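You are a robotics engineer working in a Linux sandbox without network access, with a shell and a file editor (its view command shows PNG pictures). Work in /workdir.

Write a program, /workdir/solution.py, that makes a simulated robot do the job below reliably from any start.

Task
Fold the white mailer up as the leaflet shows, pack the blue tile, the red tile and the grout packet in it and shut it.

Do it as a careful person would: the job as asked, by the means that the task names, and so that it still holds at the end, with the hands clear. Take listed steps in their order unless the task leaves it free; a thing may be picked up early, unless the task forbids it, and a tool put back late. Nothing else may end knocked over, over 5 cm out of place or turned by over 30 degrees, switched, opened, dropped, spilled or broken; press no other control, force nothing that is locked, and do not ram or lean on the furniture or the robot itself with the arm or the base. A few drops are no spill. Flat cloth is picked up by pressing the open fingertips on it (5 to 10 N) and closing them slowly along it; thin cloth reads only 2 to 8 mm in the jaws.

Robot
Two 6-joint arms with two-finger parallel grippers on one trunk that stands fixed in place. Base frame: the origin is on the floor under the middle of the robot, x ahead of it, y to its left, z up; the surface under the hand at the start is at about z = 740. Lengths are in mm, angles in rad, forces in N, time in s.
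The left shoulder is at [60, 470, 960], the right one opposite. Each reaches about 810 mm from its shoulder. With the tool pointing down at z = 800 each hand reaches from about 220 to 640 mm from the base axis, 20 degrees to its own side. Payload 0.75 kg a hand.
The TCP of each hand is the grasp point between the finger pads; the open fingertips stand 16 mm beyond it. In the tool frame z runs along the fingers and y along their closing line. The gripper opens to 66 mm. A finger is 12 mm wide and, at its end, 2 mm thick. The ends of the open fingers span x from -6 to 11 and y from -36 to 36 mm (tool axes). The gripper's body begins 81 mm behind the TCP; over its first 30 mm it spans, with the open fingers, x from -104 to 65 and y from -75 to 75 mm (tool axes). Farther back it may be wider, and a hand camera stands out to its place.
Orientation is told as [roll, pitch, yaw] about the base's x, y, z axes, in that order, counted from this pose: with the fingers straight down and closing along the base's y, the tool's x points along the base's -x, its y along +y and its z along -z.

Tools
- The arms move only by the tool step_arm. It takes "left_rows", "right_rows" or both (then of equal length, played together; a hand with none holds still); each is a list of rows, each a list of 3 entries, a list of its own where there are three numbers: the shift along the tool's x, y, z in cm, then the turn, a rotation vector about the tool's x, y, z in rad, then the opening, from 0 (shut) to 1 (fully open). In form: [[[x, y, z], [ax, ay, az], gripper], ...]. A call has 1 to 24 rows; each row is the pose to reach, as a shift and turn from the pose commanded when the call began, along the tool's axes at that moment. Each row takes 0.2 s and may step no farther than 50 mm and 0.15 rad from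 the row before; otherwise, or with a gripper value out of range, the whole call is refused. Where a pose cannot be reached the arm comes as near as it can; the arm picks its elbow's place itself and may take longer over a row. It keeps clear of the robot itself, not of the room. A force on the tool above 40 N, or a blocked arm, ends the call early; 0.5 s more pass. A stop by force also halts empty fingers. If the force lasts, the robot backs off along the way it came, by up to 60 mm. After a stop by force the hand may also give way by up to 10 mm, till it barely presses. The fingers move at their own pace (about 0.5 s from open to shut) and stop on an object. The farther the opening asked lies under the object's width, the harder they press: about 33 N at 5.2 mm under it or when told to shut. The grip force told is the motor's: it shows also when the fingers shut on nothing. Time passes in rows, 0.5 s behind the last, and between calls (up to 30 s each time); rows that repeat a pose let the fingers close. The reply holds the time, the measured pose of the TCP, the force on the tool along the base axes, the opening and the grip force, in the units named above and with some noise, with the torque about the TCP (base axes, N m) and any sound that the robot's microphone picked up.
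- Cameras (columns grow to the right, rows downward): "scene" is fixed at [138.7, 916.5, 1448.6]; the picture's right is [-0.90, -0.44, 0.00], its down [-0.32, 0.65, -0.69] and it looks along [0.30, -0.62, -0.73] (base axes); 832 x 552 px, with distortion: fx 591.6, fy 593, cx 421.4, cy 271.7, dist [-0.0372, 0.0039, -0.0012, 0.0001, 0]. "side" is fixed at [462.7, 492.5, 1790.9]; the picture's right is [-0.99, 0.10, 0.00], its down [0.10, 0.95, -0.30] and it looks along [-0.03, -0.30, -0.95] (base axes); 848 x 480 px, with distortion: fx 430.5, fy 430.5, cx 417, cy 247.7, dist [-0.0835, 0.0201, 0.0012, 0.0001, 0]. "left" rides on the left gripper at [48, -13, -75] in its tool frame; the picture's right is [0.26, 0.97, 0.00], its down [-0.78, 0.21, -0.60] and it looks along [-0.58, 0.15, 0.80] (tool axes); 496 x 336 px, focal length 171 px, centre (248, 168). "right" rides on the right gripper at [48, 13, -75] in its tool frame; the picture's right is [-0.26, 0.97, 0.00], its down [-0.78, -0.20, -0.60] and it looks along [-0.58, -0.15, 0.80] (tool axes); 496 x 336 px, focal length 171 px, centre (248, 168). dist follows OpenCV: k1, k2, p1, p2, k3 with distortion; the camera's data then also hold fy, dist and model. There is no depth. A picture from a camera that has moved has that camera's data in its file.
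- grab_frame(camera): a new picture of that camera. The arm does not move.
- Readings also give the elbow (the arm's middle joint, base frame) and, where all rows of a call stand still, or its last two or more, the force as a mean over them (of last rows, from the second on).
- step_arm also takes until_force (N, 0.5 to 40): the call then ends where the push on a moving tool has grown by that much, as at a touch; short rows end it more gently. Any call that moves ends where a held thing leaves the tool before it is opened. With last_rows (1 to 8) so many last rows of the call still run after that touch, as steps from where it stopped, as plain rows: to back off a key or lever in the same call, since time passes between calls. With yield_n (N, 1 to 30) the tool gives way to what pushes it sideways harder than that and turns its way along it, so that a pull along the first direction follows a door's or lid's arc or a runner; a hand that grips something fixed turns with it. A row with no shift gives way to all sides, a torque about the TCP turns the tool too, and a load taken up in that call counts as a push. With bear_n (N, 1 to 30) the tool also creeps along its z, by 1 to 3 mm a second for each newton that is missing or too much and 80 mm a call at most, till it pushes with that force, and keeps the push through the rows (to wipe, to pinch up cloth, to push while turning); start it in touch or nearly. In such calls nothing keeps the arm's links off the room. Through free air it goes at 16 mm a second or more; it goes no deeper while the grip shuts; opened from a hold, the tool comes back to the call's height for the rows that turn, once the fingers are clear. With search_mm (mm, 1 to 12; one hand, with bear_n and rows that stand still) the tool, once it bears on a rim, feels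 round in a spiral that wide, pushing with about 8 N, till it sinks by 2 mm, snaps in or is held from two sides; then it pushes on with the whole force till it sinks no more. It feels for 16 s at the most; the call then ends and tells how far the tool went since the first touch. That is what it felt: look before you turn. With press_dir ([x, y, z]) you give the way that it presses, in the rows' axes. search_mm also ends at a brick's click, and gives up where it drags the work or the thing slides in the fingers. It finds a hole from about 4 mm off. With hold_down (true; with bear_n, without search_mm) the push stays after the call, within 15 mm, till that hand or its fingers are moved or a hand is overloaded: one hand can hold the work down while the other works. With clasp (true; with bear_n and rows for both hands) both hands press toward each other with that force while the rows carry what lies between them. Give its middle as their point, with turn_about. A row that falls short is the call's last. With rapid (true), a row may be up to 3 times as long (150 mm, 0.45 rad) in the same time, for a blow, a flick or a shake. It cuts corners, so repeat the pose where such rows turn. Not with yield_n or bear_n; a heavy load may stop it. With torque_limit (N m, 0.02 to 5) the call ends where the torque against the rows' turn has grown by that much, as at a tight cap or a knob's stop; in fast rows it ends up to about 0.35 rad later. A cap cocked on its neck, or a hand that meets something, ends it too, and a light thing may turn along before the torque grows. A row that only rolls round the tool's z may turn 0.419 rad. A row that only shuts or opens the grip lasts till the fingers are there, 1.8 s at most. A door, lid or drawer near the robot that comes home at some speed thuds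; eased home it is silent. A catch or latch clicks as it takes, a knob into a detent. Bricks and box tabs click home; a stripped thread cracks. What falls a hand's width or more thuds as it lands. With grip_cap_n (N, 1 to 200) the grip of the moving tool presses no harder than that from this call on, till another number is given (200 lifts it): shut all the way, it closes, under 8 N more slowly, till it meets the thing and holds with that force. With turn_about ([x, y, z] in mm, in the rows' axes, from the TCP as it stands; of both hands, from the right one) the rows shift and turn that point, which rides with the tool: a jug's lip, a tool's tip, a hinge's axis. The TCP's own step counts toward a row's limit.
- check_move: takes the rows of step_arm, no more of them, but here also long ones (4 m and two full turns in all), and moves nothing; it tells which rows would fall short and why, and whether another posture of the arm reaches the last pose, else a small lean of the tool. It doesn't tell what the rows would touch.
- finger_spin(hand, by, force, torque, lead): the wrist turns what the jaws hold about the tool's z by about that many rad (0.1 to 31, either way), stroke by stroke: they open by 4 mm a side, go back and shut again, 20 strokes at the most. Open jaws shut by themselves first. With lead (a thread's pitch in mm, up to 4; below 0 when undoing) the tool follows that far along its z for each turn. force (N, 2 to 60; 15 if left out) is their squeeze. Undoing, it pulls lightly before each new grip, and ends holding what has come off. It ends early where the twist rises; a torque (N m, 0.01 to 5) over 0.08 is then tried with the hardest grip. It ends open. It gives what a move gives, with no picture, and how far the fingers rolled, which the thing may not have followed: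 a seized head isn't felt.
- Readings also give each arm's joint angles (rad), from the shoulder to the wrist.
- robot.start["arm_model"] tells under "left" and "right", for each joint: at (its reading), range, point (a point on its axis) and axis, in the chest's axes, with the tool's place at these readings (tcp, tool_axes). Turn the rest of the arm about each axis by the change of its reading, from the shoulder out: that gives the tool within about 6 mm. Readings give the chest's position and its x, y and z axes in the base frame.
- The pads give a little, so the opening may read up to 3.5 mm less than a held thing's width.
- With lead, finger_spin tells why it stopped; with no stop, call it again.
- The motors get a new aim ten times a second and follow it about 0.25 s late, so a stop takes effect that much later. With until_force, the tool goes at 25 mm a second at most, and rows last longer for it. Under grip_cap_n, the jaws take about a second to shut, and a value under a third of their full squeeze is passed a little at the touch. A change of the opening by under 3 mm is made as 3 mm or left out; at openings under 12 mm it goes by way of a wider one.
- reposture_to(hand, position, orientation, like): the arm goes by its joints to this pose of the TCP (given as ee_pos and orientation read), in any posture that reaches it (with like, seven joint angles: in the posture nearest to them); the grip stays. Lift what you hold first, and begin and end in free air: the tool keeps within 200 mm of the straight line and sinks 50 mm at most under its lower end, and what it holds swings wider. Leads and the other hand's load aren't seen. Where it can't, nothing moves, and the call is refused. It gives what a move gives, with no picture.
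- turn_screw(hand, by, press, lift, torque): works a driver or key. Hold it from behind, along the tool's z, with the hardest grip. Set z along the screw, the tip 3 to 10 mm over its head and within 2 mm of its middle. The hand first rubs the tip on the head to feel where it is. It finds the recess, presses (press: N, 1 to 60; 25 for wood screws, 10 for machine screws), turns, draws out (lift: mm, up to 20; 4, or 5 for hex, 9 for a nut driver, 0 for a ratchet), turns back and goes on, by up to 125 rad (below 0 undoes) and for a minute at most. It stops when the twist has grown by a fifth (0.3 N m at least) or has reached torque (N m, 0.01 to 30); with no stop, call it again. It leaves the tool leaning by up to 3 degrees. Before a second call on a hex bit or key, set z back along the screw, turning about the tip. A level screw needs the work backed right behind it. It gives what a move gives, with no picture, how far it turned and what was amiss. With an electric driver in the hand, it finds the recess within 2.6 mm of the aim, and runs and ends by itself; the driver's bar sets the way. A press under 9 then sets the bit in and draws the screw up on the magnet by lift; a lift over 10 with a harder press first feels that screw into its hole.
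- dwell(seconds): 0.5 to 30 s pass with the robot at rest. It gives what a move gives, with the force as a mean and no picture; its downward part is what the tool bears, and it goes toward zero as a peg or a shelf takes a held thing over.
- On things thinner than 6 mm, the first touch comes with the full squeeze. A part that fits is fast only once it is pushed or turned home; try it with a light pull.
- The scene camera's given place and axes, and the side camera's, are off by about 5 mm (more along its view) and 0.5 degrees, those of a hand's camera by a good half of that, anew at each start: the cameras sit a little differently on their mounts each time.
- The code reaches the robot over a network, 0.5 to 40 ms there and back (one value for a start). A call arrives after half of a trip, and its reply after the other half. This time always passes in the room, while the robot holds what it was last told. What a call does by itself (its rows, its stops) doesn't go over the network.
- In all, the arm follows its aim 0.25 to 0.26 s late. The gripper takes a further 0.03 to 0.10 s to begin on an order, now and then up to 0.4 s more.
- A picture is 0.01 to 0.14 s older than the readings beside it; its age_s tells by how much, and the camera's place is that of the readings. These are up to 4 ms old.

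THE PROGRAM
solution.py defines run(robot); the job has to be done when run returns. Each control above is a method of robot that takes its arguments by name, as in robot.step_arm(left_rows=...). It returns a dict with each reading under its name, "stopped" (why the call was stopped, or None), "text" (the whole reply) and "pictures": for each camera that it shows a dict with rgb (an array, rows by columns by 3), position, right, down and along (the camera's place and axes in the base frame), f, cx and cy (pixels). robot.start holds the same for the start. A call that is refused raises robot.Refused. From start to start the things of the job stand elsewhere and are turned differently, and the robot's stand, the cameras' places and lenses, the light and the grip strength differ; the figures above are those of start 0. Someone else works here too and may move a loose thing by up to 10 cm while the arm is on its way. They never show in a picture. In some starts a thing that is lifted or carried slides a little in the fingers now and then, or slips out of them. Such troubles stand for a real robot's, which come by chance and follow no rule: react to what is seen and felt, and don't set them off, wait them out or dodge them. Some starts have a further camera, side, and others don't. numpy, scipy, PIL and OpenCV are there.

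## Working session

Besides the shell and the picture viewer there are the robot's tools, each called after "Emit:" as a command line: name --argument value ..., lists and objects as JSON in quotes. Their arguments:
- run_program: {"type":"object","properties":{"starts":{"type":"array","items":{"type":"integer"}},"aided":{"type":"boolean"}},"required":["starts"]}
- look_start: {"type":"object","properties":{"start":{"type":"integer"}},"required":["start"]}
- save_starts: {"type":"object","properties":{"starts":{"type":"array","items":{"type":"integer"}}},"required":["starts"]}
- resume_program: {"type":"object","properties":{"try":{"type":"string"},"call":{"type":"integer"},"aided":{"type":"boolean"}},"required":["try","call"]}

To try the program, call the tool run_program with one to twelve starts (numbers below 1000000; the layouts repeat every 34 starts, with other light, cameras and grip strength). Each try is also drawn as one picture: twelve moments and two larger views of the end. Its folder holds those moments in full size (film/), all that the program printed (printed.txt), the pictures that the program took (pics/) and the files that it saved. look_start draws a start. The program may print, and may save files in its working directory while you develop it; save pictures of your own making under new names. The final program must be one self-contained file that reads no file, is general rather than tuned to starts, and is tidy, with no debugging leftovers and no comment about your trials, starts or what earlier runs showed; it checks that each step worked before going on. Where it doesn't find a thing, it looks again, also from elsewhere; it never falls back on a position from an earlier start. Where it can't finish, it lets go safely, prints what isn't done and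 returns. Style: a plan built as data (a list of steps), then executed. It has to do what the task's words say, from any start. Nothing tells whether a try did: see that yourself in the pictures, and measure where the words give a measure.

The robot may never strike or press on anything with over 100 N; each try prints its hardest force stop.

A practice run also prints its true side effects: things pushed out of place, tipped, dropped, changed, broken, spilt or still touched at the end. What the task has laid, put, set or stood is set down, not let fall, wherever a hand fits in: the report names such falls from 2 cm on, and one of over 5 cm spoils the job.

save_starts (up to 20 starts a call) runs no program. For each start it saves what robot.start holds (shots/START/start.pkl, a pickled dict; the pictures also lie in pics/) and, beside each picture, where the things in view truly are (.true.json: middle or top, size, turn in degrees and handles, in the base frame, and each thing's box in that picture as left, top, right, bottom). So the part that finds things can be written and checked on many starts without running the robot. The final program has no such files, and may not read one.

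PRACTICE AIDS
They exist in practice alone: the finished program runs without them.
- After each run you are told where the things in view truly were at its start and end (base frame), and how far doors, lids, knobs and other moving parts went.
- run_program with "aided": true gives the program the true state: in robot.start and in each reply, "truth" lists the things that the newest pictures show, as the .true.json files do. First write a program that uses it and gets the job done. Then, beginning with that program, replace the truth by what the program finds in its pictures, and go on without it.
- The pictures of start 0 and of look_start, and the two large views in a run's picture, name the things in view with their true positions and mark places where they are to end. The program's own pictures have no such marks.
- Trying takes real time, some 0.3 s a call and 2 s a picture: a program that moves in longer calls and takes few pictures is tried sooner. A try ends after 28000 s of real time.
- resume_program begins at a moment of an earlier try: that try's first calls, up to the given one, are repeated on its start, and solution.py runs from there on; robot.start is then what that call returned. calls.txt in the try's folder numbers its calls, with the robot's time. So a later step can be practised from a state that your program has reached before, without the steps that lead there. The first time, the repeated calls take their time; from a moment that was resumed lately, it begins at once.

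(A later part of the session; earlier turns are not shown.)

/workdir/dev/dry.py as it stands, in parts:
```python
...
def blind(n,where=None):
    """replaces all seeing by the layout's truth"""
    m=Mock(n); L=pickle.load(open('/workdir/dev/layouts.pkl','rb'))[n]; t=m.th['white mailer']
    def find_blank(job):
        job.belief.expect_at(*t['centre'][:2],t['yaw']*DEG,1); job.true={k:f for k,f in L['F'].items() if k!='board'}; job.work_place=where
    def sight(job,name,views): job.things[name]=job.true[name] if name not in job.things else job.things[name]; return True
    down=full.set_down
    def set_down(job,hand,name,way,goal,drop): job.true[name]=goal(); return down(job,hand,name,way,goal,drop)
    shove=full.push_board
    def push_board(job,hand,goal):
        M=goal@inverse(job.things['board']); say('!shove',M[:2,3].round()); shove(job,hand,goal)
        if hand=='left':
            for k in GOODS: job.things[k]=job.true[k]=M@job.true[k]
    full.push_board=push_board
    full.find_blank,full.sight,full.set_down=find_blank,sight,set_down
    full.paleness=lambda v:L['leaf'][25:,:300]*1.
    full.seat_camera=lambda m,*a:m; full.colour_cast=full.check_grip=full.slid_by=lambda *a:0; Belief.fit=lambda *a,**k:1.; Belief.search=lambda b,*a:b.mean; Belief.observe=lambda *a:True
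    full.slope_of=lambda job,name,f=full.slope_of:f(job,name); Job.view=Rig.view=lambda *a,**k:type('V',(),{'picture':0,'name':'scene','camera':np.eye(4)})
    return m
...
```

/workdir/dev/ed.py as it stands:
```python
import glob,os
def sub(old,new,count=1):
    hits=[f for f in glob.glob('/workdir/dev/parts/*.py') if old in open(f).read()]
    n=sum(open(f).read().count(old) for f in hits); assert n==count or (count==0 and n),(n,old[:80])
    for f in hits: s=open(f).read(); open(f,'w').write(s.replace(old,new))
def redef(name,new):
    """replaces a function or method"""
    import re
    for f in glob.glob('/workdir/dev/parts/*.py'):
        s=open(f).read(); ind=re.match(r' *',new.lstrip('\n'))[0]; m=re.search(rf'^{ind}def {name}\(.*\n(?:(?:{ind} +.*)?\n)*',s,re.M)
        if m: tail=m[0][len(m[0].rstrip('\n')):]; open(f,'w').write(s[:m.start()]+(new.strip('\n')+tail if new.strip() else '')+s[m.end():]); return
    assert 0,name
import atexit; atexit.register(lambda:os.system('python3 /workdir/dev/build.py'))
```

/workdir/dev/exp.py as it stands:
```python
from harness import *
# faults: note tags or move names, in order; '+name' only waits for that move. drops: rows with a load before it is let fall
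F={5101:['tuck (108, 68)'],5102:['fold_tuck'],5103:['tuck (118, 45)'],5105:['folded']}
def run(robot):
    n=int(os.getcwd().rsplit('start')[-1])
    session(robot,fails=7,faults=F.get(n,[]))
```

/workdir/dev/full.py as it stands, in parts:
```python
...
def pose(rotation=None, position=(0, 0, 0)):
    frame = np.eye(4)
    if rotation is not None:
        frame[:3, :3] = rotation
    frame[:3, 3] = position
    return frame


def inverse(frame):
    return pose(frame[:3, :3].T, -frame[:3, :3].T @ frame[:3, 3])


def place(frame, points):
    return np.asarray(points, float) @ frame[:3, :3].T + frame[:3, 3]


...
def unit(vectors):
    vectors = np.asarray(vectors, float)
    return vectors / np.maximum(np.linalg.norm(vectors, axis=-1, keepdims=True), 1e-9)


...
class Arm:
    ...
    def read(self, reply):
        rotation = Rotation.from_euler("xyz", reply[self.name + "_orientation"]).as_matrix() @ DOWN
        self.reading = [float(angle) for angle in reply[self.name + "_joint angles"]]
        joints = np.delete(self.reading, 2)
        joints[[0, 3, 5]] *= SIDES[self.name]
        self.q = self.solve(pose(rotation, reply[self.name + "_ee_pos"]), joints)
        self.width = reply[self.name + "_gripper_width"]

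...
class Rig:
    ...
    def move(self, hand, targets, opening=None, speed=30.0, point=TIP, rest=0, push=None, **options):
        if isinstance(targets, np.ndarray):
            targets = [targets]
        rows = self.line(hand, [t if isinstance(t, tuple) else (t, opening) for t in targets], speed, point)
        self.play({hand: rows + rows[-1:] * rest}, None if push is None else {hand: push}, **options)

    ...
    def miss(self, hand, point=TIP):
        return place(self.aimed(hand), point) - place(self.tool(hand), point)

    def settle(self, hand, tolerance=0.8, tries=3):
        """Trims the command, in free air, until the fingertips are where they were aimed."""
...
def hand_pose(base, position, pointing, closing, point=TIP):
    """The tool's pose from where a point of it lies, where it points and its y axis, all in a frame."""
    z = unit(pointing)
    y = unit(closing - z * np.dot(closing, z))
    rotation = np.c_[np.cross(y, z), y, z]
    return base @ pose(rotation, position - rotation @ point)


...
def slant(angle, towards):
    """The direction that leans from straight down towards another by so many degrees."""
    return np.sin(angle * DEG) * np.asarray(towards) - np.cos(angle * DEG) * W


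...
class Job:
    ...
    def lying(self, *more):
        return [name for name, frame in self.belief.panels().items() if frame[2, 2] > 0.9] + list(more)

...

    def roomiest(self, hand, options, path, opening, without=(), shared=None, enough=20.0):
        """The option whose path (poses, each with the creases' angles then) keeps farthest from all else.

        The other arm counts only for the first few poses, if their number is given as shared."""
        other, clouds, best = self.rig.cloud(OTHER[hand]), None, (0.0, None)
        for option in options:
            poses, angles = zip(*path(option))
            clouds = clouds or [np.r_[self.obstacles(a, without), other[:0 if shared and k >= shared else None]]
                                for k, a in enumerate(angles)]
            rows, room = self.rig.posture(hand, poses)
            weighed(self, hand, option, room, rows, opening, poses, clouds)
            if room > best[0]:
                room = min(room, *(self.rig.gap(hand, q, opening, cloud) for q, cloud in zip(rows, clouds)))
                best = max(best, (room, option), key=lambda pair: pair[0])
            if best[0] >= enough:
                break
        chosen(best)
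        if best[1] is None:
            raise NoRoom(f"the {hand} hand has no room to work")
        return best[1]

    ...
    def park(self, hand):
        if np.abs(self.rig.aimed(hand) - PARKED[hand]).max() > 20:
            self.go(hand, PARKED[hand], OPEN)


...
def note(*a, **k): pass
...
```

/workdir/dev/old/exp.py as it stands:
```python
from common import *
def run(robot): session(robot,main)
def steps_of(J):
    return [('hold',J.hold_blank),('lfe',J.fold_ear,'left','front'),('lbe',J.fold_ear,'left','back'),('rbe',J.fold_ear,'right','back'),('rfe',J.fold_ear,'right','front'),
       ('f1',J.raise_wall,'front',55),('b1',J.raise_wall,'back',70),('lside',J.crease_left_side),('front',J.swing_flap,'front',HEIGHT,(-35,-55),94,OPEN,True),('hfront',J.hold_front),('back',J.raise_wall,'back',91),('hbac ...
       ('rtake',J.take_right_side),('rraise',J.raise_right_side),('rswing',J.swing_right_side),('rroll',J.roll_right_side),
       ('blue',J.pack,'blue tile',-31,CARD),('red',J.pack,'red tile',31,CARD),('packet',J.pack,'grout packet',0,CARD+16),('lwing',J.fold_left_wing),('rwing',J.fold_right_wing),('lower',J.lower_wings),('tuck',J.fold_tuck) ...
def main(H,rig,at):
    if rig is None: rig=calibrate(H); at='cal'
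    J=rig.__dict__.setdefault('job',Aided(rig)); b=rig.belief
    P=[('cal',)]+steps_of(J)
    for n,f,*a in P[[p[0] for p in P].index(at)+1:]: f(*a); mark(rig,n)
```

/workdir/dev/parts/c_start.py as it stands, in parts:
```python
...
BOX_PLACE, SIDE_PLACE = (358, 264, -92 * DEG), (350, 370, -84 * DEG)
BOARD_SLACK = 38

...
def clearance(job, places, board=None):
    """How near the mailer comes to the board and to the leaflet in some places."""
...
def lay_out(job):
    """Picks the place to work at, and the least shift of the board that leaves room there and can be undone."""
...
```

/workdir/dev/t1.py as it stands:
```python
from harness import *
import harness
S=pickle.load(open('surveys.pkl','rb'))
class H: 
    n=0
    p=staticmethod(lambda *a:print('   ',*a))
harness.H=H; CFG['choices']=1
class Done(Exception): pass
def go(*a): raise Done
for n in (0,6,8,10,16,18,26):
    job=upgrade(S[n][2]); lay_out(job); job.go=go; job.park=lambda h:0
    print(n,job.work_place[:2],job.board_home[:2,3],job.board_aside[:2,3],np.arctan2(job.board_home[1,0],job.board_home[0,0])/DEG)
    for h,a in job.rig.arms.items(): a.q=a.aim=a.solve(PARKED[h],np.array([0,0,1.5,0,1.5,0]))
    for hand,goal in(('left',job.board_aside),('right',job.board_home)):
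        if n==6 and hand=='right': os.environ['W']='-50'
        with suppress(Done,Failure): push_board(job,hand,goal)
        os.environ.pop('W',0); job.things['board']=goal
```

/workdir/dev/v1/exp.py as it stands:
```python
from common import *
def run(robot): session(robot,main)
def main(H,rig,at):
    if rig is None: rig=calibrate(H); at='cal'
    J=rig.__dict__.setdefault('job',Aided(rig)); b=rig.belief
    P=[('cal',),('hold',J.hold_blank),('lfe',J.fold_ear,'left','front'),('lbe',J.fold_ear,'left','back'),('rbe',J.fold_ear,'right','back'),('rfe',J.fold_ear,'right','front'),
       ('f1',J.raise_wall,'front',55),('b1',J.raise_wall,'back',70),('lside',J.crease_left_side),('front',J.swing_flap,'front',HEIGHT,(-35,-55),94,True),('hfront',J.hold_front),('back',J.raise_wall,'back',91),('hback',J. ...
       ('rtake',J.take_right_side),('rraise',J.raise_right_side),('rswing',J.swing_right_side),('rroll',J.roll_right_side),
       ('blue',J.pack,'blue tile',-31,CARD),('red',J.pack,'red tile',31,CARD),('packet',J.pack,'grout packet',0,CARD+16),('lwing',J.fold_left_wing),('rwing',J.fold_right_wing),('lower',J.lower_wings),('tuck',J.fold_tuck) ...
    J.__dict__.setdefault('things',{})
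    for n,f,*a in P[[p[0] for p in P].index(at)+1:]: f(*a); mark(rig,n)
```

```bash
cd /workdir/dev; cat > e1.py <<'E'
from ed import *
redef('lay_out','''def lay_out(job, home):
    """Picks the place to work at, and the least shift of the board that leaves room there and can be undone."""
    rooms = np.array([min(clearance(job, [where], home)[1], 9) for where in WORK_PLACES])
    places = [where for where, room in zip(WORK_PLACES, rooms) if room >= rooms.max() - 2]
    headings = [heading for heading in (U, -U, V, -V) if home[1, :3] @ heading < -0.4]
    for margin, distance, heading in product((18, 10), (0, 20, 28, 35, *range(50, 160, 15)), headings):
        aside = home @ pose(None, distance * heading)
        roomy = (where for where in places if clearance(job, [where], aside)[0] > (margin if distance else 10))
        with suppress(NoRoom, StopIteration):
            job.work_place, job.board_aside = next(roomy), aside
            if distance:
                board_push(job, "left", home, aside)
            if distance > BOARD_SLACK:
                board_push(job, "right", aside, home)
            return
    job.work_place, job.board_aside = places[-1], home @ pose(None, 35 * headings[0])
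''')
sub("    lay_out(job)\n","    lay_out(job, job.board_home)\n")
sub('BOARD_SLACK = 38','BOARD_SLACK = 42')
redef('push_board','''def board_push(job, hand, board, goal):
    """Plans a push of the board along one of its axes, with both fingertips against its edge; gives their pose."""
    heading = unit(place(inverse(board), goal[:3, 3])).round()

    def tool(way, frame, clear=0.0, lift=0.0):
        tilt, spin = way
        edge = -heading * (np.abs(heading) @ SIZES["board"] / 2 + 4.5 + clear)
        return hand_pose(frame, edge + (4.5 + lift) * W, slant(tilt, heading), spin * np.cross(W, heading))

    return partial(tool, job.roomiest(hand, product((20, 10, 30, 40, 0, -12), (1, -1)), lambda way: [
        (tool(way, *key), {}) for key in ((board, 15, 45), (board, 15), (goal, 0), (goal, 15, 45))],
        OPEN, job.lying(*SIZES), shared=0, enough=8))


def push_board(job, hand, goal):
    rig, board = job.rig, job.things["board"]
    tool, heading = board_push(job, hand, board, goal), unit(place(inverse(board), goal[:3, 3])).round()
    job.park(OTHER[hand])
    job.go(hand, tool(board, 15, 45), OPEN, 0, [tool(board, 15), tool(goal), tool(goal, 15, 45)])
    rig.move(hand, tool(board, 15), speed=10, rest=1)
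    rig.settle(hand)
    rig.move(hand, tool(goal), speed=5, rest=2)
    note(job, "pushed", hand, hand)
    short = max(rig.miss(hand) @ board[:3, :3] @ heading, 0)
    job.things["board"] = goal @ pose(None, -short * heading)
    rig.move(hand, [tool(goal, short + 10), tool(goal, short + 10, 45)], speed=10)
''')
sub('shared=None, enough=20.0','shared=np.inf, enough=20.0',2)
sub('other[:0 if shared and k >= shared else None]','other[:0 if k >= shared else None]')
E
PYTHONPATH=. python3 e1.py; sed -i 's/lay_out(job);/lay_out(job,job.board_home);/' t1.py;  python3 t1.py | grep -v "^(\|chose" | cut -c1-100;  python3 dry.py "(6,18)"
```

```text
0 (345, 280) [422.2 -68.7] [440.6 -98.5] -148.29682295333106
6 (350, 280) [540.6   2.3] [568.4 -19. ] -37.48149359536741
8 (350, 280) [526.4   3.6] [521.8 -31.1] 172.4414904897849
10 (350, 280) [418.1 -28.1] [413.  -62.7] 81.65771740465644
16 (360, 275) [391.4 -50. ] [ 384.  -114.6] 173.51238322058913
18 (350, 280) [365.2  -6.4] [ 392.6 -113. ] -165.59790625842038
26 (350, 280) [428.6 -46.9] [ 426.4 -111.9] -1.9422892248404238
6 t=811 (22s) survey~0 survey~0 survey~0 survey~0 survey~0 survey~0 survey~0 survey~0 survey~0 survey~0 survey~0 survey~0 survey~0 survey~0 survey~0 !shove [ 28. -21.]
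18 t=791 (21s) !shove [  35. -120.] !shove [-35. 120.]
```

```bash
cd /workdir; python3 - <<'E'
import re
s=open('dev/exp.py').read()
s=re.sub(r"F=\{.*\}\n","F={7010:['fold_tuck'],7004:['tuck (118, 45)'],7012:['folded'],7029:['+tuck_in','down'],7031:['+fold_tuck','taken'],7032:['fold_left_wing']}\n",s)
open('dev/exp.py','w').write(s)
E
cp -r dev/parts dev/parts_085
```

```text
(no output)
```

Emit:
run_program --starts '[5107,7010,7004,7012,7029,7031,7032,7033,7025,7014,7013,6003]' --aided true

```text
start 5107: the program ran to its end; ended at 933 s after 588 calls; force stops 0; side effects: none; picture: runs/085_start5107/film.png
truly, at the start (base frame, mm): white mailer middle [353.0, 249.0, 741.0], turned -73.0 degrees; blue tile middle [385.0, -144.0, 757.0], turned -102.0 degrees; white mailer inside top [357.0, 250.0, 742.0], turned -73.0 degrees; red tile middle [467.0, -164.0, 757.0], turned -102.0 degrees; grout packet middle [550.0, -185.0, 758.0], turned -107.0 degrees; white mailer front wall middle [263.0, 221.0, 741.0], turned to 0.0 degrees (shut 90.0, open 0.0); sample board middle [467.0, -164.0, 744.0], turned -104.0 degrees; white mailer back wall middle [444.0, 277.0, 741.0], turned to -0.0 degrees (shut 90.0, open 0.0); white mailer right outer wall middle [391.0, 124.0, 741.0], turned to 0.0 degrees (shut 90.0, open 0.0); white mailer right front ear middle [299.0, 106.0, 741.0], turned to -0.0 degrees (shut 90.0, open 0.0); white mailer right inner wall middle [413.0, 55.0, 741.0], turned to 0.0 degrees (shut 90.0, open 0.0); white mailer right back ear middle [478.0, 161.0, 741.0], turned to 0.0 degrees (shut 90.0, open 0.0); white mailer left outer wall middle [315.0, 373.0, 741.0], turned to -0.0 degrees (shut 90.0, open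 0.0); white mailer right wall top middle [402.0, 90.0, 741.0], turned to 0.0 degrees (shut 90.0, open 0.0); white mailer left front ear middle [228.0, 336.0, 741.0], turned to -0.0 degrees (shut 90.0, open 0.0); white mailer left back ear middle [407.0, 391.0, 741.0], turned to 0.0 degrees (shut 90.0, open 0.0)
truly, at the end (base frame, mm): white mailer left wall top middle [375.0, 371.0, 809.0], turned to 87.5 degrees (shut 90.0, open 0.0); white mailer left outer wall middle [375.0, 373.0, 775.0], turned to 89.6 degrees (shut 90.0, open 0.0); white mailer left lid wing middle [374.0, 365.0, 781.0], turned to 88.6 degrees (shut 90.0, open 0.0); white mailer left inner wall middle [375.0, 368.0, 776.0], turned to 92.4 degrees (shut 90.0, open 0.0); white mailer lid middle [365.0, 277.0, 807.0], turned to 90.8 degrees (shut 90.0, open 0.0); sample board middle [467.0, -164.0, 744.0], turned -104.0 degrees; white mailer front wall middle [304.0, 284.0, 775.0], turned to 89.2 degrees (shut 90.0, open 0.0); white mailer tuck flap middle [306.0, 283.0, 774.0], turned to 88.8 degrees (shut 90.0, open 0.0); white mailer back wall middle [425.0, 271.0, 775.0], turned to 91.1 degrees (shut 90.0, open 0.0); white mailer right wall top middle [356.0, 184.0, 809.0], turned to 87.9 degrees (shut 90.0, open 0.0); white mailer right lid wing middle [356.0, 190.0, 781.0], turned to 89.2 degrees (shut 90.0, open 0.0); white mailer right inner wall middle [356.0, 187.0, 776.0], turned to 91.5 degrees (shut 90.0, open 0.0); white mailer right outer wall middle [356.0, 182.0, 775.0], turned to 89.6 degrees (shut 90.0, open 0.0)
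truly, parts that move: white mailer front wall turns from 90 (shut) to 0 (open) degrees: 0 at the start, 0 to 91.8 on the way, 89.2 at the end; white mailer back wall turns from 90 (shut) to 0 (open) degrees: -0 at the start, -0.9 to 91.8 on the way, 91.1 at the end; white mailer right outer wall turns from 90 (shut) to 0 (open) degrees: 0 at the start, -2.6 to 90.3 on the way, 89.6 at the end; white mailer right front ear turns from 90 (shut) to 0 (open) degrees: -0 at the start, -0 to 146.2 on the way, 89.6 at the end; white mailer right inner wall turns from 90 (shut) to 0 (open) degrees: 0 at the start, 0 to 99.7 on the way, 91.5 at the end; white mailer right back ear turns from 90 (shut) to 0 (open) degrees: 0 at the start, 0 to 144.8 on the way, 89.5 at the end; white mailer left outer wall turns from 90 (shut) to 0 (open) degrees: -0 at the start, -0 to 114.6 on the way, 89.6 at the end; white mailer right wall top turns from 90 (shut) to 0 (open) degrees: 0 at the start, -0.3 to 100.2 on the way, 87.9 at the end
Could not pack the red tile: stopped in row 12 (left hand): the held thing left the tool; the commanded pose is now the measured one

start 7010: the program ran to its end; ended at 1174 s after 752 calls; force stops 0; side effects: none; picture: runs/085_start7010/film.png
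truly, at the start (base frame, mm): white mailer middle [353.0, 398.0, 741.0], turned -99.0 degrees; blue tile middle [483.0, -64.0, 757.0], turned -35.0 degrees; white mailer inside top [356.0, 398.0, 742.0], turned -99.0 degrees; red tile middle [534.0, 4.0, 757.0], turned -35.0 degrees; grout packet middle [584.0, 72.0, 758.0], turned -40.0 degrees; white mailer front wall middle [259.0, 414.0, 741.0], turned to 0.0 degrees (shut 90.0, open 0.0); white mailer back wall middle [446.0, 383.0, 741.0], turned to -0.0 degrees (shut 90.0, open 0.0); white mailer left outer wall middle [374.0, 526.0, 741.0], turned to -0.0 degrees (shut 90.0, open 0.0); white mailer right outer wall middle [331.0, 270.0, 741.0], turned to 0.0 degrees (shut 90.0, open 0.0); white mailer left front ear middle [280.0, 533.0, 741.0], turned to -0.0 degrees (shut 90.0, open 0.0); white mailer right front ear middle [240.0, 294.0, 741.0], turned to -0.0 degrees (shut 90.0, open 0.0); white mailer left back ear middle [465.0, 502.0, 741.0], turned to 0.0 degrees (shut 90.0, open 0.0); white mailer right back ear middle [425.0, 264.0, 741.0], turned to 0.0 degrees (shut 90.0, open 0.0); white mailer left wall top middle [380.0, 562.0, 741.0], turned to 0.0 degrees (shut 90.0, open 0.0); white mailer right wall top middle [325.0, 234.0, 741.0], turned to 0.0 degrees (shut 90.0, open 0.0); white mailer left inner wall middle [386.0, 598.0, 741.0], turned to 0.0 degrees (shut 90.0, open 0.0)
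truly, at the end (base frame, mm): white mailer left wall top middle [356.0, 362.0, 809.0], turned to 88.7 degrees (shut 90.0, open 0.0); white mailer lid middle [369.0, 269.0, 815.0], turned to 86.0 degrees (shut 90.0, open 0.0); white mailer tuck flap middle [308.0, 263.0, 790.0], turned to 92.8 degrees (shut 90.0, open 0.0); white mailer front wall middle [305.0, 263.0, 775.0], turned to 89.5 degrees (shut 90.0, open 0.0); white mailer left inner wall middle [357.0, 360.0, 776.0], turned to 91.2 degrees (shut 90.0, open 0.0); white mailer left outer wall middle [356.0, 364.0, 775.0], turned to 89.6 degrees (shut 90.0, open 0.0); white mailer right wall top middle [375.0, 176.0, 809.0], turned to 87.9 degrees (shut 90.0, open 0.0); white mailer back wall middle [427.0, 275.0, 775.0], turned to 88.3 degrees (shut 90.0, open 0.0); white mailer right lid wing middle [374.0, 181.0, 789.0], turned to 89.0 degrees (shut 90.0, open 0.0); white mailer right outer wall middle [375.0, 173.0, 775.0], turned to 89.6 degrees (shut 90.0, open 0.0); sample board middle [562.0, -18.0, 744.0], turned -37.0 degrees
truly, parts that move: white mailer front wall turns from 90 (shut) to 0 (open) degrees: 0 at the start, -0.3 to 91.7 on the way, 89.5 at the end; white mailer back wall turns from 90 (shut) to 0 (open) degrees: -0 at the start, -0.3 to 91.7 on the way, 88.3 at the end; white mailer left outer wall turns from 90 (shut) to 0 (open) degrees: -0 at the start, -0 to 110.2 on the way, 89.6 at the end; white mailer right outer wall turns from 90 (shut) to 0 (open) degrees: 0 at the start, -3.2 to 90.3 on the way, 89.6 at the end; white mailer left front ear turns from 90 (shut) to 0 (open) degrees: -0 at the start, -0 to 145.4 on the way, 89.6 at the end; white mailer right front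 ear turns from 90 (shut) to 0 (open) degrees: -0 at the start, -0 to 144.7 on the way, 89.5 at the end; white mailer left back ear turns from 90 (shut) to 0 (open) degrees: 0 at the start, 0 to 145.1 on the way, 89.5 at the end; white mailer right back ear turns from 90 (shut) to 0 (open) degrees: 0 at the start, 0 to 143.6 on the way, 89.5 at the end
Could not pack the blue tile: stopped in row 4 (right hand): the held thing left the tool; the commanded pose is now the measured one
Could not tuck the flap in: injected after fold_tuck
Could not press the lid shut: it did not come out as it should
Could not press the lid shut: it did not come out as it should
Could not press the lid shut: it did not come out as it should
Could not fold the wings in: the left hand has no room to work
Could not slide the mailer between the hands: the left hand has no room to work
Could not slide the mailer between the hands: the left hand has no room to work

start 7004: the program ran to its end; ended at 1036 s after 657 calls; force stops 0; side effects: none; picture: runs/085_start7004/film.png
truly, at the start (base frame, mm): white mailer middle [351.0, 358.0, 741.0], turned -59.0 degrees; blue tile middle [375.0, 4.0, 757.0], turned -146.0 degrees; white mailer inside top [354.0, 360.0, 742.0], turned -59.0 degrees; red tile middle [421.0, -68.0, 757.0], turned -146.0 degrees; grout packet middle [466.0, -140.0, 758.0], turned -151.0 degrees; white mailer back wall middle [432.0, 407.0, 741.0], turned to -0.0 degrees (shut 90.0, open 0.0); white mailer front wall middle [270.0, 309.0, 741.0], turned to 0.0 degrees (shut 90.0, open 0.0); white mailer left outer wall middle [283.0, 469.0, 741.0], turned to -0.0 degrees (shut 90.0, open 0.0); white mailer left back ear middle [368.0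, 510.0, 741.0], turned to 0.0 degrees (shut 90.0, open 0.0); white mailer left front ear middle [208.0, 413.0, 741.0], turned to -0.0 degrees (shut 90.0, open 0.0); white mailer left wall top middle [264.0, 500.0, 741.0], turned to 0.0 degrees (shut 90.0, open 0.0); white mailer right outer wall middle [418.0, 247.0, 741.0], turned to 0.0 degrees (shut 90.0, open 0.0); sample board middle [421.0, -68.0, 744.0], turned -148.0 degrees; white mailer right back ear middle [493.0, 303.0, 741.0], turned to 0.0 degrees (shut 90.0, open 0.0); white mailer right front ear middle [333.0, 206.0, 741.0], turned to -0.0 degrees (shut 90.0, open 0.0); white mailer left inner wall middle [246.0, 531.0, 741.0], turned to 0.0 degrees (shut 90.0, open 0.0)
truly, at the end (base frame, mm): white mailer left wall top middle [355.0, 364.0, 809.0], turned to 88.2 degrees (shut 90.0, open 0.0); white mailer left outer wall middle [355.0, 366.0, 775.0], turned to 89.6 degrees (shut 90.0, open 0.0); white mailer left inner wall middle [355.0, 361.0, 776.0], turned to 91.6 degrees (shut 90.0, open 0.0); white mailer lid middle [359.0, 270.0, 807.0], turned to 90.8 degrees (shut 90.0, open 0.0); white mailer front wall middle [298.0, 267.0, 775.0], turned to 89.2 degrees (shut 90.0, open 0.0); white mailer tuck flap middle [300.0, 267.0, 774.0], turned to 88.8 degrees (shut 90.0, open 0.0); white mailer back wall middle [420.0, 273.0, 775.0], turned to 91.1 degrees (shut 90.0, open 0.0); sample board middle [439.0, -97.0, 744.0], turned -148.0 degrees; white mailer right wall top middle [364.0, 177.0, 809.0], turned to 87.7 degrees (shut 90.0, open 0.0); white mailer right inner wall middle [364.0, 180.0, 776.0], turned to 91.6 degrees (shut 90.0, open 0.0)
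truly, parts that move: white mailer back wall turns from 90 (shut) to 0 (open) degrees: -0 at the start, -0 to 91.1 on the way, 91.1 at the end; white mailer front wall turns from 90 (shut) to 0 (open) degrees: 0 at the start, -0.1 to 91.7 on the way, 89.2 at the end; white mailer left outer wall turns from 90 (shut) to 0 (open) degrees: -0 at the start, -0 to 114.9 on the way, 89.6 at the end; white mailer left back ear turns from 90 (shut) to 0 (open) degrees: 0 at the start, 0 to 143.4 on the way, 89.6 at the end; white mailer left front ear turns from 90 (shut) to 0 (open) degrees: -0 at the start, -0 to 145.6 on the way, 89.6 at the end; white mailer left wall top turns from 90 (shut) to 0 (open) degrees: 0 at the start, -0.3 to 103.9 on the way, 88.2 at the end; white mailer right outer wall turns from 90 (shut) to 0 (open) degrees: 0 at the start, -2.3 to 90.3 on the way, 89.6 at the end; white mailer right back ear turns from 90 (shut) to 0 (open) degrees: 0 at the start, 0 to 144.7 on the way, 89.5 at the end
Could not tuck the flap in: injected at tuck (118, 45)

start 7012: the program ran to its end; ended at 930 s after 595 calls; force stops 0; side effects: none; picture: runs/085_start7012/film.png
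truly, at the start (base frame, mm): white mailer middle [386.0, 381.0, 741.0], turned -102.0 degrees; blue tile middle [535.0, 88.0, 757.0], turned 175.0 degrees; white mailer inside top [390.0, 381.0, 742.0], turned -102.0 degrees; red tile middle [524.0, 4.0, 757.0], turned 175.0 degrees; grout packet middle [514.0, -80.0, 758.0], turned 170.0 degrees; white mailer left front ear middle [318.0, 518.0, 741.0], turned to -0.0 degrees (shut 90.0, open 0.0); white mailer left outer wall middle [412.0, 509.0, 741.0], turned to -0.0 degrees (shut 90.0, open 0.0); white mailer front wall middle [293.0, 400.0, 741.0], turned to 0.0 degrees (shut 90.0, open 0.0); sample board middle [524.0, 4.0, 744.0], turned 173.0 degrees; white mailer left wall top middle [419.0, 544.0, 741.0], turned to 0.0 degrees (shut 90.0, open 0.0); white mailer right inner wall middle [345.0, 183.0, 741.0], turned to 0.0 degrees (shut 90.0, open 0.0); white mailer left inner wall middle [426.0, 579.0, 741.0], turned to 0.0 degrees (shut 90.0, open 0.0); white mailer left back ear middle [501.0, 481.0, 741.0], turned to 0.0 degrees (shut 90.0, open 0.0); white mailer back wall middle [479.0, 362.0, 741.0], turned to -0.0 degrees (shut 90.0, open 0.0); white mailer right wall top middle [352.0, 218.0, 741.0], turned to 0.0 degrees (shut 90.0, open 0.0); white mailer right front ear middle [270.0, 282.0, 741.0], turned to -0.0 degrees (shut 90.0, open 0.0)
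truly, at the end (base frame, mm): white mailer left wall top middle [362.0, 357.0, 809.0], turned to 87.9 degrees (shut 90.0, open 0.0); white mailer left outer wall middle [362.0, 359.0, 775.0], turned to 89.6 degrees (shut 90.0, open 0.0); white mailer left lid wing middle [361.0, 352.0, 781.0], turned to 88.4 degrees (shut 90.0, open 0.0); white mailer left inner wall middle [362.0, 355.0, 776.0], turned to 92.2 degrees (shut 90.0, open 0.0); white mailer lid middle [362.0, 263.0, 807.0], turned to 90.8 degrees (shut 90.0, open 0.0); white mailer front wall middle [300.0, 263.0, 775.0], turned to 89.2 degrees (shut 90.0, open 0.0); white mailer tuck flap middle [303.0, 263.0, 774.0], turned to 88.8 degrees (shut 90.0, open 0.0); white mailer back wall middle [422.0, 264.0, 775.0], turned to 91.1 degrees (shut 90.0, open 0.0); white mailer right wall top middle [362.0, 170.0, 809.0], turned to 88.4 degrees (shut 90.0, open 0.0); white mailer right lid wing middle [362.0, 176.0, 781.0], turned to 89.2 degrees (shut 90.0, open 0.0); white mailer right inner wall middle [362.0, 173.0, 776.0], turned to 90.9 degrees (shut 90.0, open 0.0); white mailer right outer wall middle [362.0, 167.0, 775.0], turned to 89.6 degrees (shut 90.0, open 0.0); sample board middle [521.0, -24.0, 744.0], turned 173.0 degrees
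truly, parts that move: white mailer left front ear turns from 90 (shut) to 0 (open) degrees: -0 at the start, -0 to 145.1 on the way, 89.6 at the end; white mailer left outer wall turns from 90 (shut) to 0 (open) degrees: -0 at the start, -0 to 109.6 on the way, 89.6 at the end; white mailer front wall turns from 90 (shut) to 0 (open) degrees: 0 at the start, -0.6 to 91.7 on the way, 89.2 at the end; white mailer left wall top turns from 90 (shut) to 0 (open) degrees: 0 at the start, -0.3 to 102.6 on the way, 87.9 at the end; white mailer right inner wall turns from 90 (shut) to 0 (open) degrees: 0 at the start, -0.1 to 102.9 on the way, 90.9 at the end; white mailer left inner wall turns from 90 (shut) to 0 (open) degrees: 0 at the start, 0 to 114.7 on the way, 92.2 at the end; white mailer left back ear turns from 90 (shut) to 0 (open) degrees: 0 at the start, 0 to 144.1 on the way, 89.6 at the end; white mailer back wall turns from 90 (shut) to 0 (open) degrees: -0 at the start, -0.1 to 91.7 on the way, 91.1 at the end
Could not fold the wings in: injected at folded

start 7029: the program ran to its end; ended at 908 s after 561 calls; force stops 0; side effects: none; picture: runs/085_start7029/film.png
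truly, at the start (base frame, mm): white mailer middle [303.0, 216.0, 741.0], turned -123.0 degrees; blue tile middle [360.0, -114.0, 757.0], turned -131.0 degrees; white mailer inside top [306.0, 214.0, 742.0], turned -123.0 degrees; red tile middle [422.0, -173.0, 757.0], turned -131.0 degrees; grout packet middle [484.0, -231.0, 758.0], turned -136.0 degrees; white mailer back wall middle [383.0, 165.0, 741.0], turned to -0.0 degrees (shut 90.0, open 0.0); white mailer right back ear middle [316.0, 64.0, 741.0], turned to 0.0 degrees (shut 90.0, open 0.0); white mailer right outer wall middle [232.0, 107.0, 741.0], turned to 0.0 degrees (shut 90.0, open 0.0); white mailer right wall top middle [213.0, 76.0, 741.0], turned to 0.0 degrees (shut 90.0, open 0.0); white mailer lid middle [461.0, 114.0, 741.0], turned to 0.0 degrees (shut 90.0, open 0.0); white mailer right lid wing middle [401.0, 18.0, 741.0], turned to 0.0 degrees (shut 90.0, open 0.0); white mailer front wall middle [223.0, 267.0, 741.0], turned to 0.0 degrees (shut 90.0, open 0.0); white mailer right inner wall middle [193.0, 46.0, 741.0], turned to 0.0 degrees (shut 90.0, open 0.0); sample board middle [422.0, -173.0, 744.0], turned -133.0 degrees; white mailer left back ear middle [446.0, 267.0, 741.0], turned to 0.0 degrees (shut 90.0, open 0.0); white mailer left outer wall middle [373.0, 326.0, 741.0], turned to -0.0 degrees (shut 90.0, open 0.0)
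truly, at the end (base frame, mm): white mailer left wall top middle [357.0, 367.0, 809.0], turned to 88.0 degrees (shut 90.0, open 0.0); white mailer left outer wall middle [357.0, 370.0, 775.0], turned to 89.6 degrees (shut 90.0, open 0.0); white mailer left lid wing middle [356.0, 362.0, 781.0], turned to 88.9 degrees (shut 90.0, open 0.0); white mailer left inner wall middle [357.0, 365.0, 776.0], turned to 91.6 degrees (shut 90.0, open 0.0); sample board middle [422.0, -173.0, 744.0], turned -133.0 degrees; white mailer lid middle [355.0, 274.0, 807.0], turned to 90.9 degrees (shut 90.0, open 0.0); white mailer front wall middle [293.0, 275.0, 775.0], turned to 89.2 degrees (shut 90.0, open 0.0); white mailer tuck flap middle [295.0, 275.0, 774.0], turned to 88.8 degrees (shut 90.0, open 0.0); white mailer back wall middle [415.0, 272.0, 775.0], turned to 91.1 degrees (shut 90.0, open 0.0); white mailer right wall top middle [353.0, 180.0, 809.0], turned to 88.1 degrees (shut 90.0, open 0.0); white mailer right inner wall middle [353.0, 183.0, 776.0], turned to 91.5 degrees (shut 90.0, open 0.0)
truly, parts that move: white mailer back wall turns from 90 (shut) to 0 (open) degrees: -0 at the start, -0.3 to 91.7 on the way, 91.1 at the end; white mailer right back ear turns from 90 (shut) to 0 (open) degrees: 0 at the start, 0 to 145 on the way, 89.5 at the end; white mailer right outer wall turns from 90 (shut) to 0 (open) degrees: 0 at the start, -2.5 to 90.3 on the way, 89.6 at the end; white mailer right wall top turns from 90 (shut) to 0 (open) degrees: 0 at the start, -0.3 to 100.2 on the way, 88.1 at the end; white mailer lid turns from 90 (shut) to 0 (open) degrees: 0 at the start, -78.6 to 90.9 on the way, 90.9 at the end; white mailer right lid wing turns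 from 90 (shut) to 0 (open) degrees: 0 at the start, 0 to 92.1 on the way, 88.9 at the end; white mailer front wall turns from 90 (shut) to 0 (open) degrees: 0 at the start, -0.2 to 91.7 on the way, 89.2 at the end; white mailer right inner wall turns from 90 (shut) to 0 (open) degrees: 0 at the start, 0 to 112 on the way, 91.5 at the end
Could not press the lid shut: injected at down

start 7031: the program ran to its end; ended at 967 s after 609 calls; force stops 0; side effects: none; picture: runs/085_start7031/film.png
truly, at the start (base frame, mm): white mailer middle [323.0, 251.0, 741.0], turned -85.0 degrees; blue tile middle [422.0, -109.0, 757.0], turned -128.0 degrees; white mailer inside top [327.0, 252.0, 742.0], turned -85.0 degrees; red tile middle [487.0, -163.0, 757.0], turned -128.0 degrees; grout packet middle [552.0, -218.0, 758.0], turned -133.0 degrees; white mailer back wall middle [418.0, 260.0, 741.0], turned to -0.0 degrees (shut 90.0, open 0.0); white mailer lid middle [511.0, 269.0, 741.0], turned to 0.0 degrees (shut 90.0, open 0.0); white mailer left back ear middle [404.0, 380.0, 741.0], turned to 0.0 degrees (shut 90.0, open 0.0); white mailer right back ear middle [428.0, 140.0, 741.0], turned to 0.0 degrees (shut 90.0, open 0.0); white mailer left lid wing middle [501.0, 382.0, 741.0], turned to 0.0 degrees (shut 90.0, open 0.0); white mailer right lid wing middle [523.0, 157.0, 741.0], turned to 0.0 degrees (shut 90.0, open 0.0); white mailer left outer wall middle [311.0, 381.0, 741.0], turned to -0.0 degrees (shut 90.0, open 0.0); white mailer tuck flap middle [601.0, 278.0, 741.0], turned to -0.0 degrees (shut 90.0, open 0.0); white mailer right outer wall middle [335.0, 122.0, 741.0], turned to 0.0 degrees (shut 90.0, open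 0.0); white mailer left wall top middle [307.0, 417.0, 741.0], turned to 0.0 degrees (shut 90.0, open 0.0); white mailer front wall middle [229.0, 242.0, 741.0], turned to 0.0 degrees (shut 90.0, open 0.0)
truly, at the end (base frame, mm): white mailer left wall top middle [354.0, 362.0, 809.0], turned to 87.6 degrees (shut 90.0, open 0.0); white mailer left outer wall middle [354.0, 364.0, 775.0], turned to 89.6 degrees (shut 90.0, open 0.0); white mailer left lid wing middle [353.0, 356.0, 781.0], turned to 89.2 degrees (shut 90.0, open 0.0); white mailer left inner wall middle [354.0, 359.0, 776.0], turned to 91.8 degrees (shut 90.0, open 0.0); white mailer lid middle [353.0, 268.0, 807.0], turned to 90.8 degrees (shut 90.0, open 0.0); white mailer front wall middle [291.0, 269.0, 775.0], turned to 89.2 degrees (shut 90.0, open 0.0); white mailer tuck flap middle [293.0, 269.0, 774.0], turned to 88.8 degrees (shut 90.0, open 0.0); sample board middle [487.0, -163.0, 744.0], turned -130.0 degrees; white mailer back wall middle [413.0, 268.0, 775.0], turned to 91.1 degrees (shut 90.0, open 0.0); white mailer right wall top middle [352.0, 174.0, 809.0], turned to 87.4 degrees (shut 90.0, open 0.0); white mailer right lid wing middle [351.0, 180.0, 781.0], turned to 89.2 degrees (shut 90.0, open 0.0); white mailer right inner wall middle [352.0, 177.0, 776.0], turned to 92.0 degrees (shut 90.0, open 0.0); white mailer right outer wall middle [352.0, 172.0, 775.0], turned to 89.6 degrees (shut 90.0, open 0.0)
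truly, parts that move: white mailer back wall turns from 90 (shut) to 0 (open) degrees: -0 at the start, -0 to 91.1 on the way, 91.1 at the end; white mailer lid turns from 90 (shut) to 0 (open) degrees: 0 at the start, -78.9 to 90.9 on the way, 90.8 at the end; white mailer left back ear turns from 90 (shut) to 0 (open) degrees: 0 at the start, 0 to 144.5 on the way, 89.6 at the end; white mailer right back ear turns from 90 (shut) to 0 (open) degrees: 0 at the start, 0 to 143.8 on the way, 89.5 at the end; white mailer left lid wing turns from 90 (shut) to 0 (open) degrees: 0 at the start, 0 to 92.7 on the way, 89.2 at the end; white mailer right lid wing turns from 90 (shut) to 0 (open) degrees: 0 at the start, 0 to 94.6 on the way, 89.2 at the end; white mailer left outer wall turns from 90 (shut) to 0 (open) degrees: -0 at the start, -0 to 116.2 on the way, 89.6 at the end; white mailer tuck flap turns from 90 (shut) to 0 (open) degrees: -0 at the start, -0 to 120.6 on the way, 88.8 at the end
Could not tuck the flap in: injected at taken

start 7032: the program ran to its end; ended at 972 s after 602 calls; force stops 0; side effects: none; picture: runs/085_start7032/film.png
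truly, at the start (base frame, mm): white mailer middle [334.0, 290.0, 741.0], turned -88.0 degrees; blue tile middle [521.0, -64.0, 757.0], turned 117.0 degrees; white mailer inside top [338.0, 290.0, 742.0], turned -88.0 degrees; red tile middle [444.0, -100.0, 757.0], turned 117.0 degrees; grout packet middle [366.0, -135.0, 758.0], turned 112.0 degrees; white mailer right inner wall middle [341.0, 88.0, 741.0], turned to 0.0 degrees (shut 90.0, open 0.0); white mailer right outer wall middle [339.0, 160.0, 741.0], turned to 0.0 degrees (shut 90.0, open 0.0); white mailer back wall middle [429.0, 293.0, 741.0], turned to -0.0 degrees (shut 90.0, open 0.0); white mailer right back ear middle [432.0, 172.0, 741.0], turned to 0.0 degrees (shut 90.0, open 0.0); white mailer right wall top middle [340.0, 124.0, 741.0], turned to 0.0 degrees (shut 90.0, open 0.0); white mailer front wall middle [239.0, 286.0, 741.0], turned to 0.0 degrees (shut 90.0, open 0.0); sample board middle [444.0, -100.0, 744.0], turned 115.0 degrees; white mailer right front ear middle [245.0, 166.0, 741.0], turned to -0.0 degrees (shut 90.0, open 0.0); white mailer lid middle [523.0, 296.0, 741.0], turned to 0.0 degrees (shut 90.0, open 0.0); white mailer right lid wing middle [528.0, 183.0, 741.0], turned to 0.0 degrees (shut 90.0, open 0.0); white mailer left outer wall middle [329.0, 420.0, 741.0], turned to -0.0 degrees (shut 90.0, open 0.0)
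truly, at the end (base frame, mm): white mailer left wall top middle [366.0, 371.0, 809.0], turned to 87.8 degrees (shut 90.0, open 0.0); white mailer left outer wall middle [366.0, 373.0, 775.0], turned to 89.6 degrees (shut 90.0, open 0.0); white mailer left lid wing middle [366.0, 365.0, 781.0], turned to 88.7 degrees (shut 90.0, open 0.0); white mailer left inner wall middle [366.0, 368.0, 776.0], turned to 92.0 degrees (shut 90.0, open 0.0); white mailer lid middle [365.0, 277.0, 807.0], turned to 90.8 degrees (shut 90.0, open 0.0); white mailer front wall middle [304.0, 278.0, 775.0], turned to 89.2 degrees (shut 90.0, open 0.0); white mailer tuck flap middle [306.0, 278.0, 774.0], turned to 88.8 degrees (shut 90.0, open 0.0); white mailer back wall middle [425.0, 277.0, 775.0], turned to 91.1 degrees (shut 90.0, open 0.0); sample board middle [444.0, -100.0, 744.0], turned 115.0 degrees; white mailer right wall top middle [364.0, 184.0, 809.0], turned to 87.0 degrees (shut 90.0, open 0.0); white mailer right inner wall middle [364.0, 186.0, 776.0], turned to 92.4 degrees (shut 90.0, open 0.0)
truly, parts that move: white mailer right inner wall turns from 90 (shut) to 0 (open) degrees: 0 at the start, 0 to 106.2 on the way, 92.4 at the end; white mailer right outer wall turns from 90 (shut) to 0 (open) degrees: 0 at the start, -3.4 to 90.3 on the way, 89.6 at the end; white mailer back wall turns from 90 (shut) to 0 (open) degrees: -0 at the start, -0.1 to 91.8 on the way, 91.1 at the end; white mailer right back ear turns from 90 (shut) to 0 (open) degrees: 0 at the start, 0 to 143.9 on the way, 89.6 at the end; white mailer right wall top turns from 90 (shut) to 0 (open) degrees: 0 at the start, -0.3 to 93.4 on the way, 87 at the end; white mailer front wall turns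 from 90 (shut) to 0 (open) degrees: 0 at the start, 0 to 91.7 on the way, 89.2 at the end; white mailer right front ear turns from 90 (shut) to 0 (open) degrees: -0 at the start, -0 to 145.5 on the way, 89.6 at the end; white mailer lid turns from 90 (shut) to 0 (open) degrees: 0 at the start, -79.4 to 90.9 on the way, 90.8 at the end
Could not pack the red tile: stopped in row 4 (right hand): the held thing left the tool; the commanded pose is now the measured one
Could not fold the wings in: injected after fold_left_wing

start 7033: the program ran to its end; ended at 858 s after 540 calls; force stops 0; side effects: none; picture: runs/085_start7033/film.png
truly, at the start (base frame, mm): white mailer middle [328.0, 202.0, 741.0], turned -94.0 degrees; blue tile middle [567.0, -191.0, 757.0], turned 59.0 degrees; white mailer inside top [332.0, 202.0, 742.0], turned -94.0 degrees; red tile middle [496.0, -144.0, 757.0], turned 59.0 degrees; grout packet middle [425.0, -98.0, 758.0], turned 54.0 degrees; white mailer back wall middle [423.0, 195.0, 741.0], turned to -0.0 degrees (shut 90.0, open 0.0); white mailer right inner wall middle [312.0, 1.0, 741.0], turned to 0.0 degrees (shut 90.0, open 0.0); white mailer left outer wall middle [338.0, 332.0, 741.0], turned to -0.0 degrees (shut 90.0, open 0.0); white mailer front wall middle [234.0, 210.0, 741.0], turned to 0.0 degrees (shut 90.0, open 0.0); white mailer left back ear middle [431.0, 315.0, 741.0], turned to 0.0 degrees (shut 90.0, open 0.0); sample board middle [496.0, -144.0, 744.0], turned 57.0 degrees; white mailer right wall top middle [315.0, 37.0, 741.0], turned to 0.0 degrees (shut 90.0, open 0.0); white mailer left wall top middle [341.0, 368.0, 741.0], turned to 0.0 degrees (shut 90.0, open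 0.0); white mailer left front ear middle [244.0, 330.0, 741.0], turned to -0.0 degrees (shut 90.0, open 0.0); white mailer right outer wall middle [318.0, 73.0, 741.0], turned to 0.0 degrees (shut 90.0, open 0.0); white mailer right back ear middle [412.0, 75.0, 741.0], turned to 0.0 degrees (shut 90.0, open 0.0)
truly, at the end (base frame, mm): white mailer left wall top middle [364.0, 368.0, 809.0], turned to 89.0 degrees (shut 90.0, open 0.0); white mailer left lid wing middle [363.0, 362.0, 781.0], turned to 88.8 degrees (shut 90.0, open 0.0); white mailer left inner wall middle [363.0, 366.0, 776.0], turned to 90.7 degrees (shut 90.0, open 0.0); white mailer lid middle [361.0, 274.0, 807.0], turned to 90.8 degrees (shut 90.0, open 0.0); white mailer front wall middle [299.0, 276.0, 775.0], turned to 89.2 degrees (shut 90.0, open 0.0); white mailer tuck flap middle [301.0, 276.0, 774.0], turned to 88.8 degrees (shut 90.0, open 0.0); white mailer back wall middle [421.0, 273.0, 775.0], turned to 91.1 degrees (shut 90.0, open 0.0); sample board middle [496.0, -144.0, 744.0], turned 57.0 degrees; white mailer right wall top middle [358.0, 181.0, 809.0], turned to 88.0 degrees (shut 90.0, open 0.0); white mailer right lid wing middle [358.0, 186.0, 781.0], turned to 88.4 degrees (shut 90.0, open 0.0); white mailer right outer wall middle [358.0, 178.0, 775.0], turned to 89.6 degrees (shut 90.0, open 0.0)
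truly, parts that move: white mailer back wall turns from 90 (shut) to 0 (open) degrees: -0 at the start, -0.2 to 91.1 on the way, 91.1 at the end; white mailer right inner wall turns from 90 (shut) to 0 (open) degrees: 0 at the start, -0.1 to 103.8 on the way, 92.1 at the end; white mailer left outer wall turns from 90 (shut) to 0 (open) degrees: -0 at the start, -0 to 103.9 on the way, 89.6 at the end; white mailer front wall turns from 90 (shut) to 0 (open) degrees: 0 at the start, -0.3 to 91.7 on the way, 89.2 at the end; white mailer left back ear turns from 90 (shut) to 0 (open) degrees: 0 at the start, 0 to 144 on the way, 89.6 at the end; white mailer right wall top turns from 90 (shut) to 0 (open) degrees: 0 at the start, -0.3 to 103.3 on the way, 88 at the end; white mailer left wall top turns from 90 (shut) to 0 (open) degrees: 0 at the start, -0.3 to 103.7 on the way, 89 at the end; white mailer left front ear turns from 90 (shut) to 0 (open) degrees: -0 at the start, -0 to 144.9 on the way, 89.6 at the end

start 7025: the program ran to its end; ended at 878 s after 558 calls; force stops 0; side effects: none; picture: runs/085_start7025/film.png
truly, at the start (base frame, mm): white mailer middle [341.0, 223.0, 741.0], turned -127.0 degrees; blue tile middle [502.0, -246.0, 757.0], turned -14.0 degrees; white mailer inside top [344.0, 220.0, 742.0], turned -127.0 degrees; red tile middle [525.0, -164.0, 757.0], turned -14.0 degrees; grout packet middle [548.0, -83.0, 758.0], turned -19.0 degrees; white mailer right outer wall middle [262.0, 119.0, 741.0], turned to 0.0 degrees (shut 90.0, open 0.0); white mailer right back ear middle [342.0, 70.0, 741.0], turned to 0.0 degrees (shut 90.0, open 0.0); white mailer right wall top middle [240.0, 91.0, 741.0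], turned to 0.0 degrees (shut 90.0, open 0.0); white mailer back wall middle [416.0, 165.0, 741.0], turned to -0.0 degrees (shut 90.0, open 0.0); white mailer right inner wall middle [218.0, 62.0, 741.0], turned to 0.0 degrees (shut 90.0, open 0.0); white mailer right front ear middle [193.0, 183.0, 741.0], turned to -0.0 degrees (shut 90.0, open 0.0); white mailer front wall middle [266.0, 280.0, 741.0], turned to 0.0 degrees (shut 90.0, open 0.0); white mailer right lid wing middle [423.0, 17.0, 741.0], turned to 0.0 degrees (shut 90.0, open 0.0); white mailer lid middle [491.0, 108.0, 741.0], turned to 0.0 degrees (shut 90.0, open 0.0); white mailer left outer wall middle [420.0, 326.0, 741.0], turned to -0.0 degrees (shut 90.0, open 0.0); white mailer left back ear middle [488.0, 262.0, 741.0], turned to 0.0 degrees (shut 90.0, open 0.0)
truly, at the end (base frame, mm): white mailer left wall top middle [364.0, 361.0, 809.0], turned to 88.2 degrees (shut 90.0, open 0.0); white mailer left outer wall middle [364.0, 363.0, 775.0], turned to 89.6 degrees (shut 90.0, open 0.0); white mailer left lid wing middle [363.0, 355.0, 781.0], turned to 88.6 degrees (shut 90.0, open 0.0); white mailer left inner wall middle [364.0, 358.0, 776.0], turned to 91.7 degrees (shut 90.0, open 0.0); white mailer lid middle [362.0, 267.0, 807.0], turned to 90.8 degrees (shut 90.0, open 0.0); white mailer front wall middle [301.0, 268.0, 775.0], turned to 89.2 degrees (shut 90.0, open 0.0); white mailer tuck flap middle [303.0, 268.0, 774.0], turned to 88.8 degrees (shut 90.0, open 0.0); white mailer back wall middle [423.0, 266.0, 775.0], turned to 91.1 degrees (shut 90.0, open 0.0); sample board middle [525.0, -165.0, 744.0], turned -16.0 degrees; white mailer right wall top middle [361.0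, 173.0, 809.0], turned to 87.5 degrees (shut 90.0, open 0.0); white mailer right inner wall middle [361.0, 176.0, 776.0], turned to 91.9 degrees (shut 90.0, open 0.0); white mailer right outer wall middle [361.0, 171.0, 775.0], turned to 89.6 degrees (shut 90.0, open 0.0)
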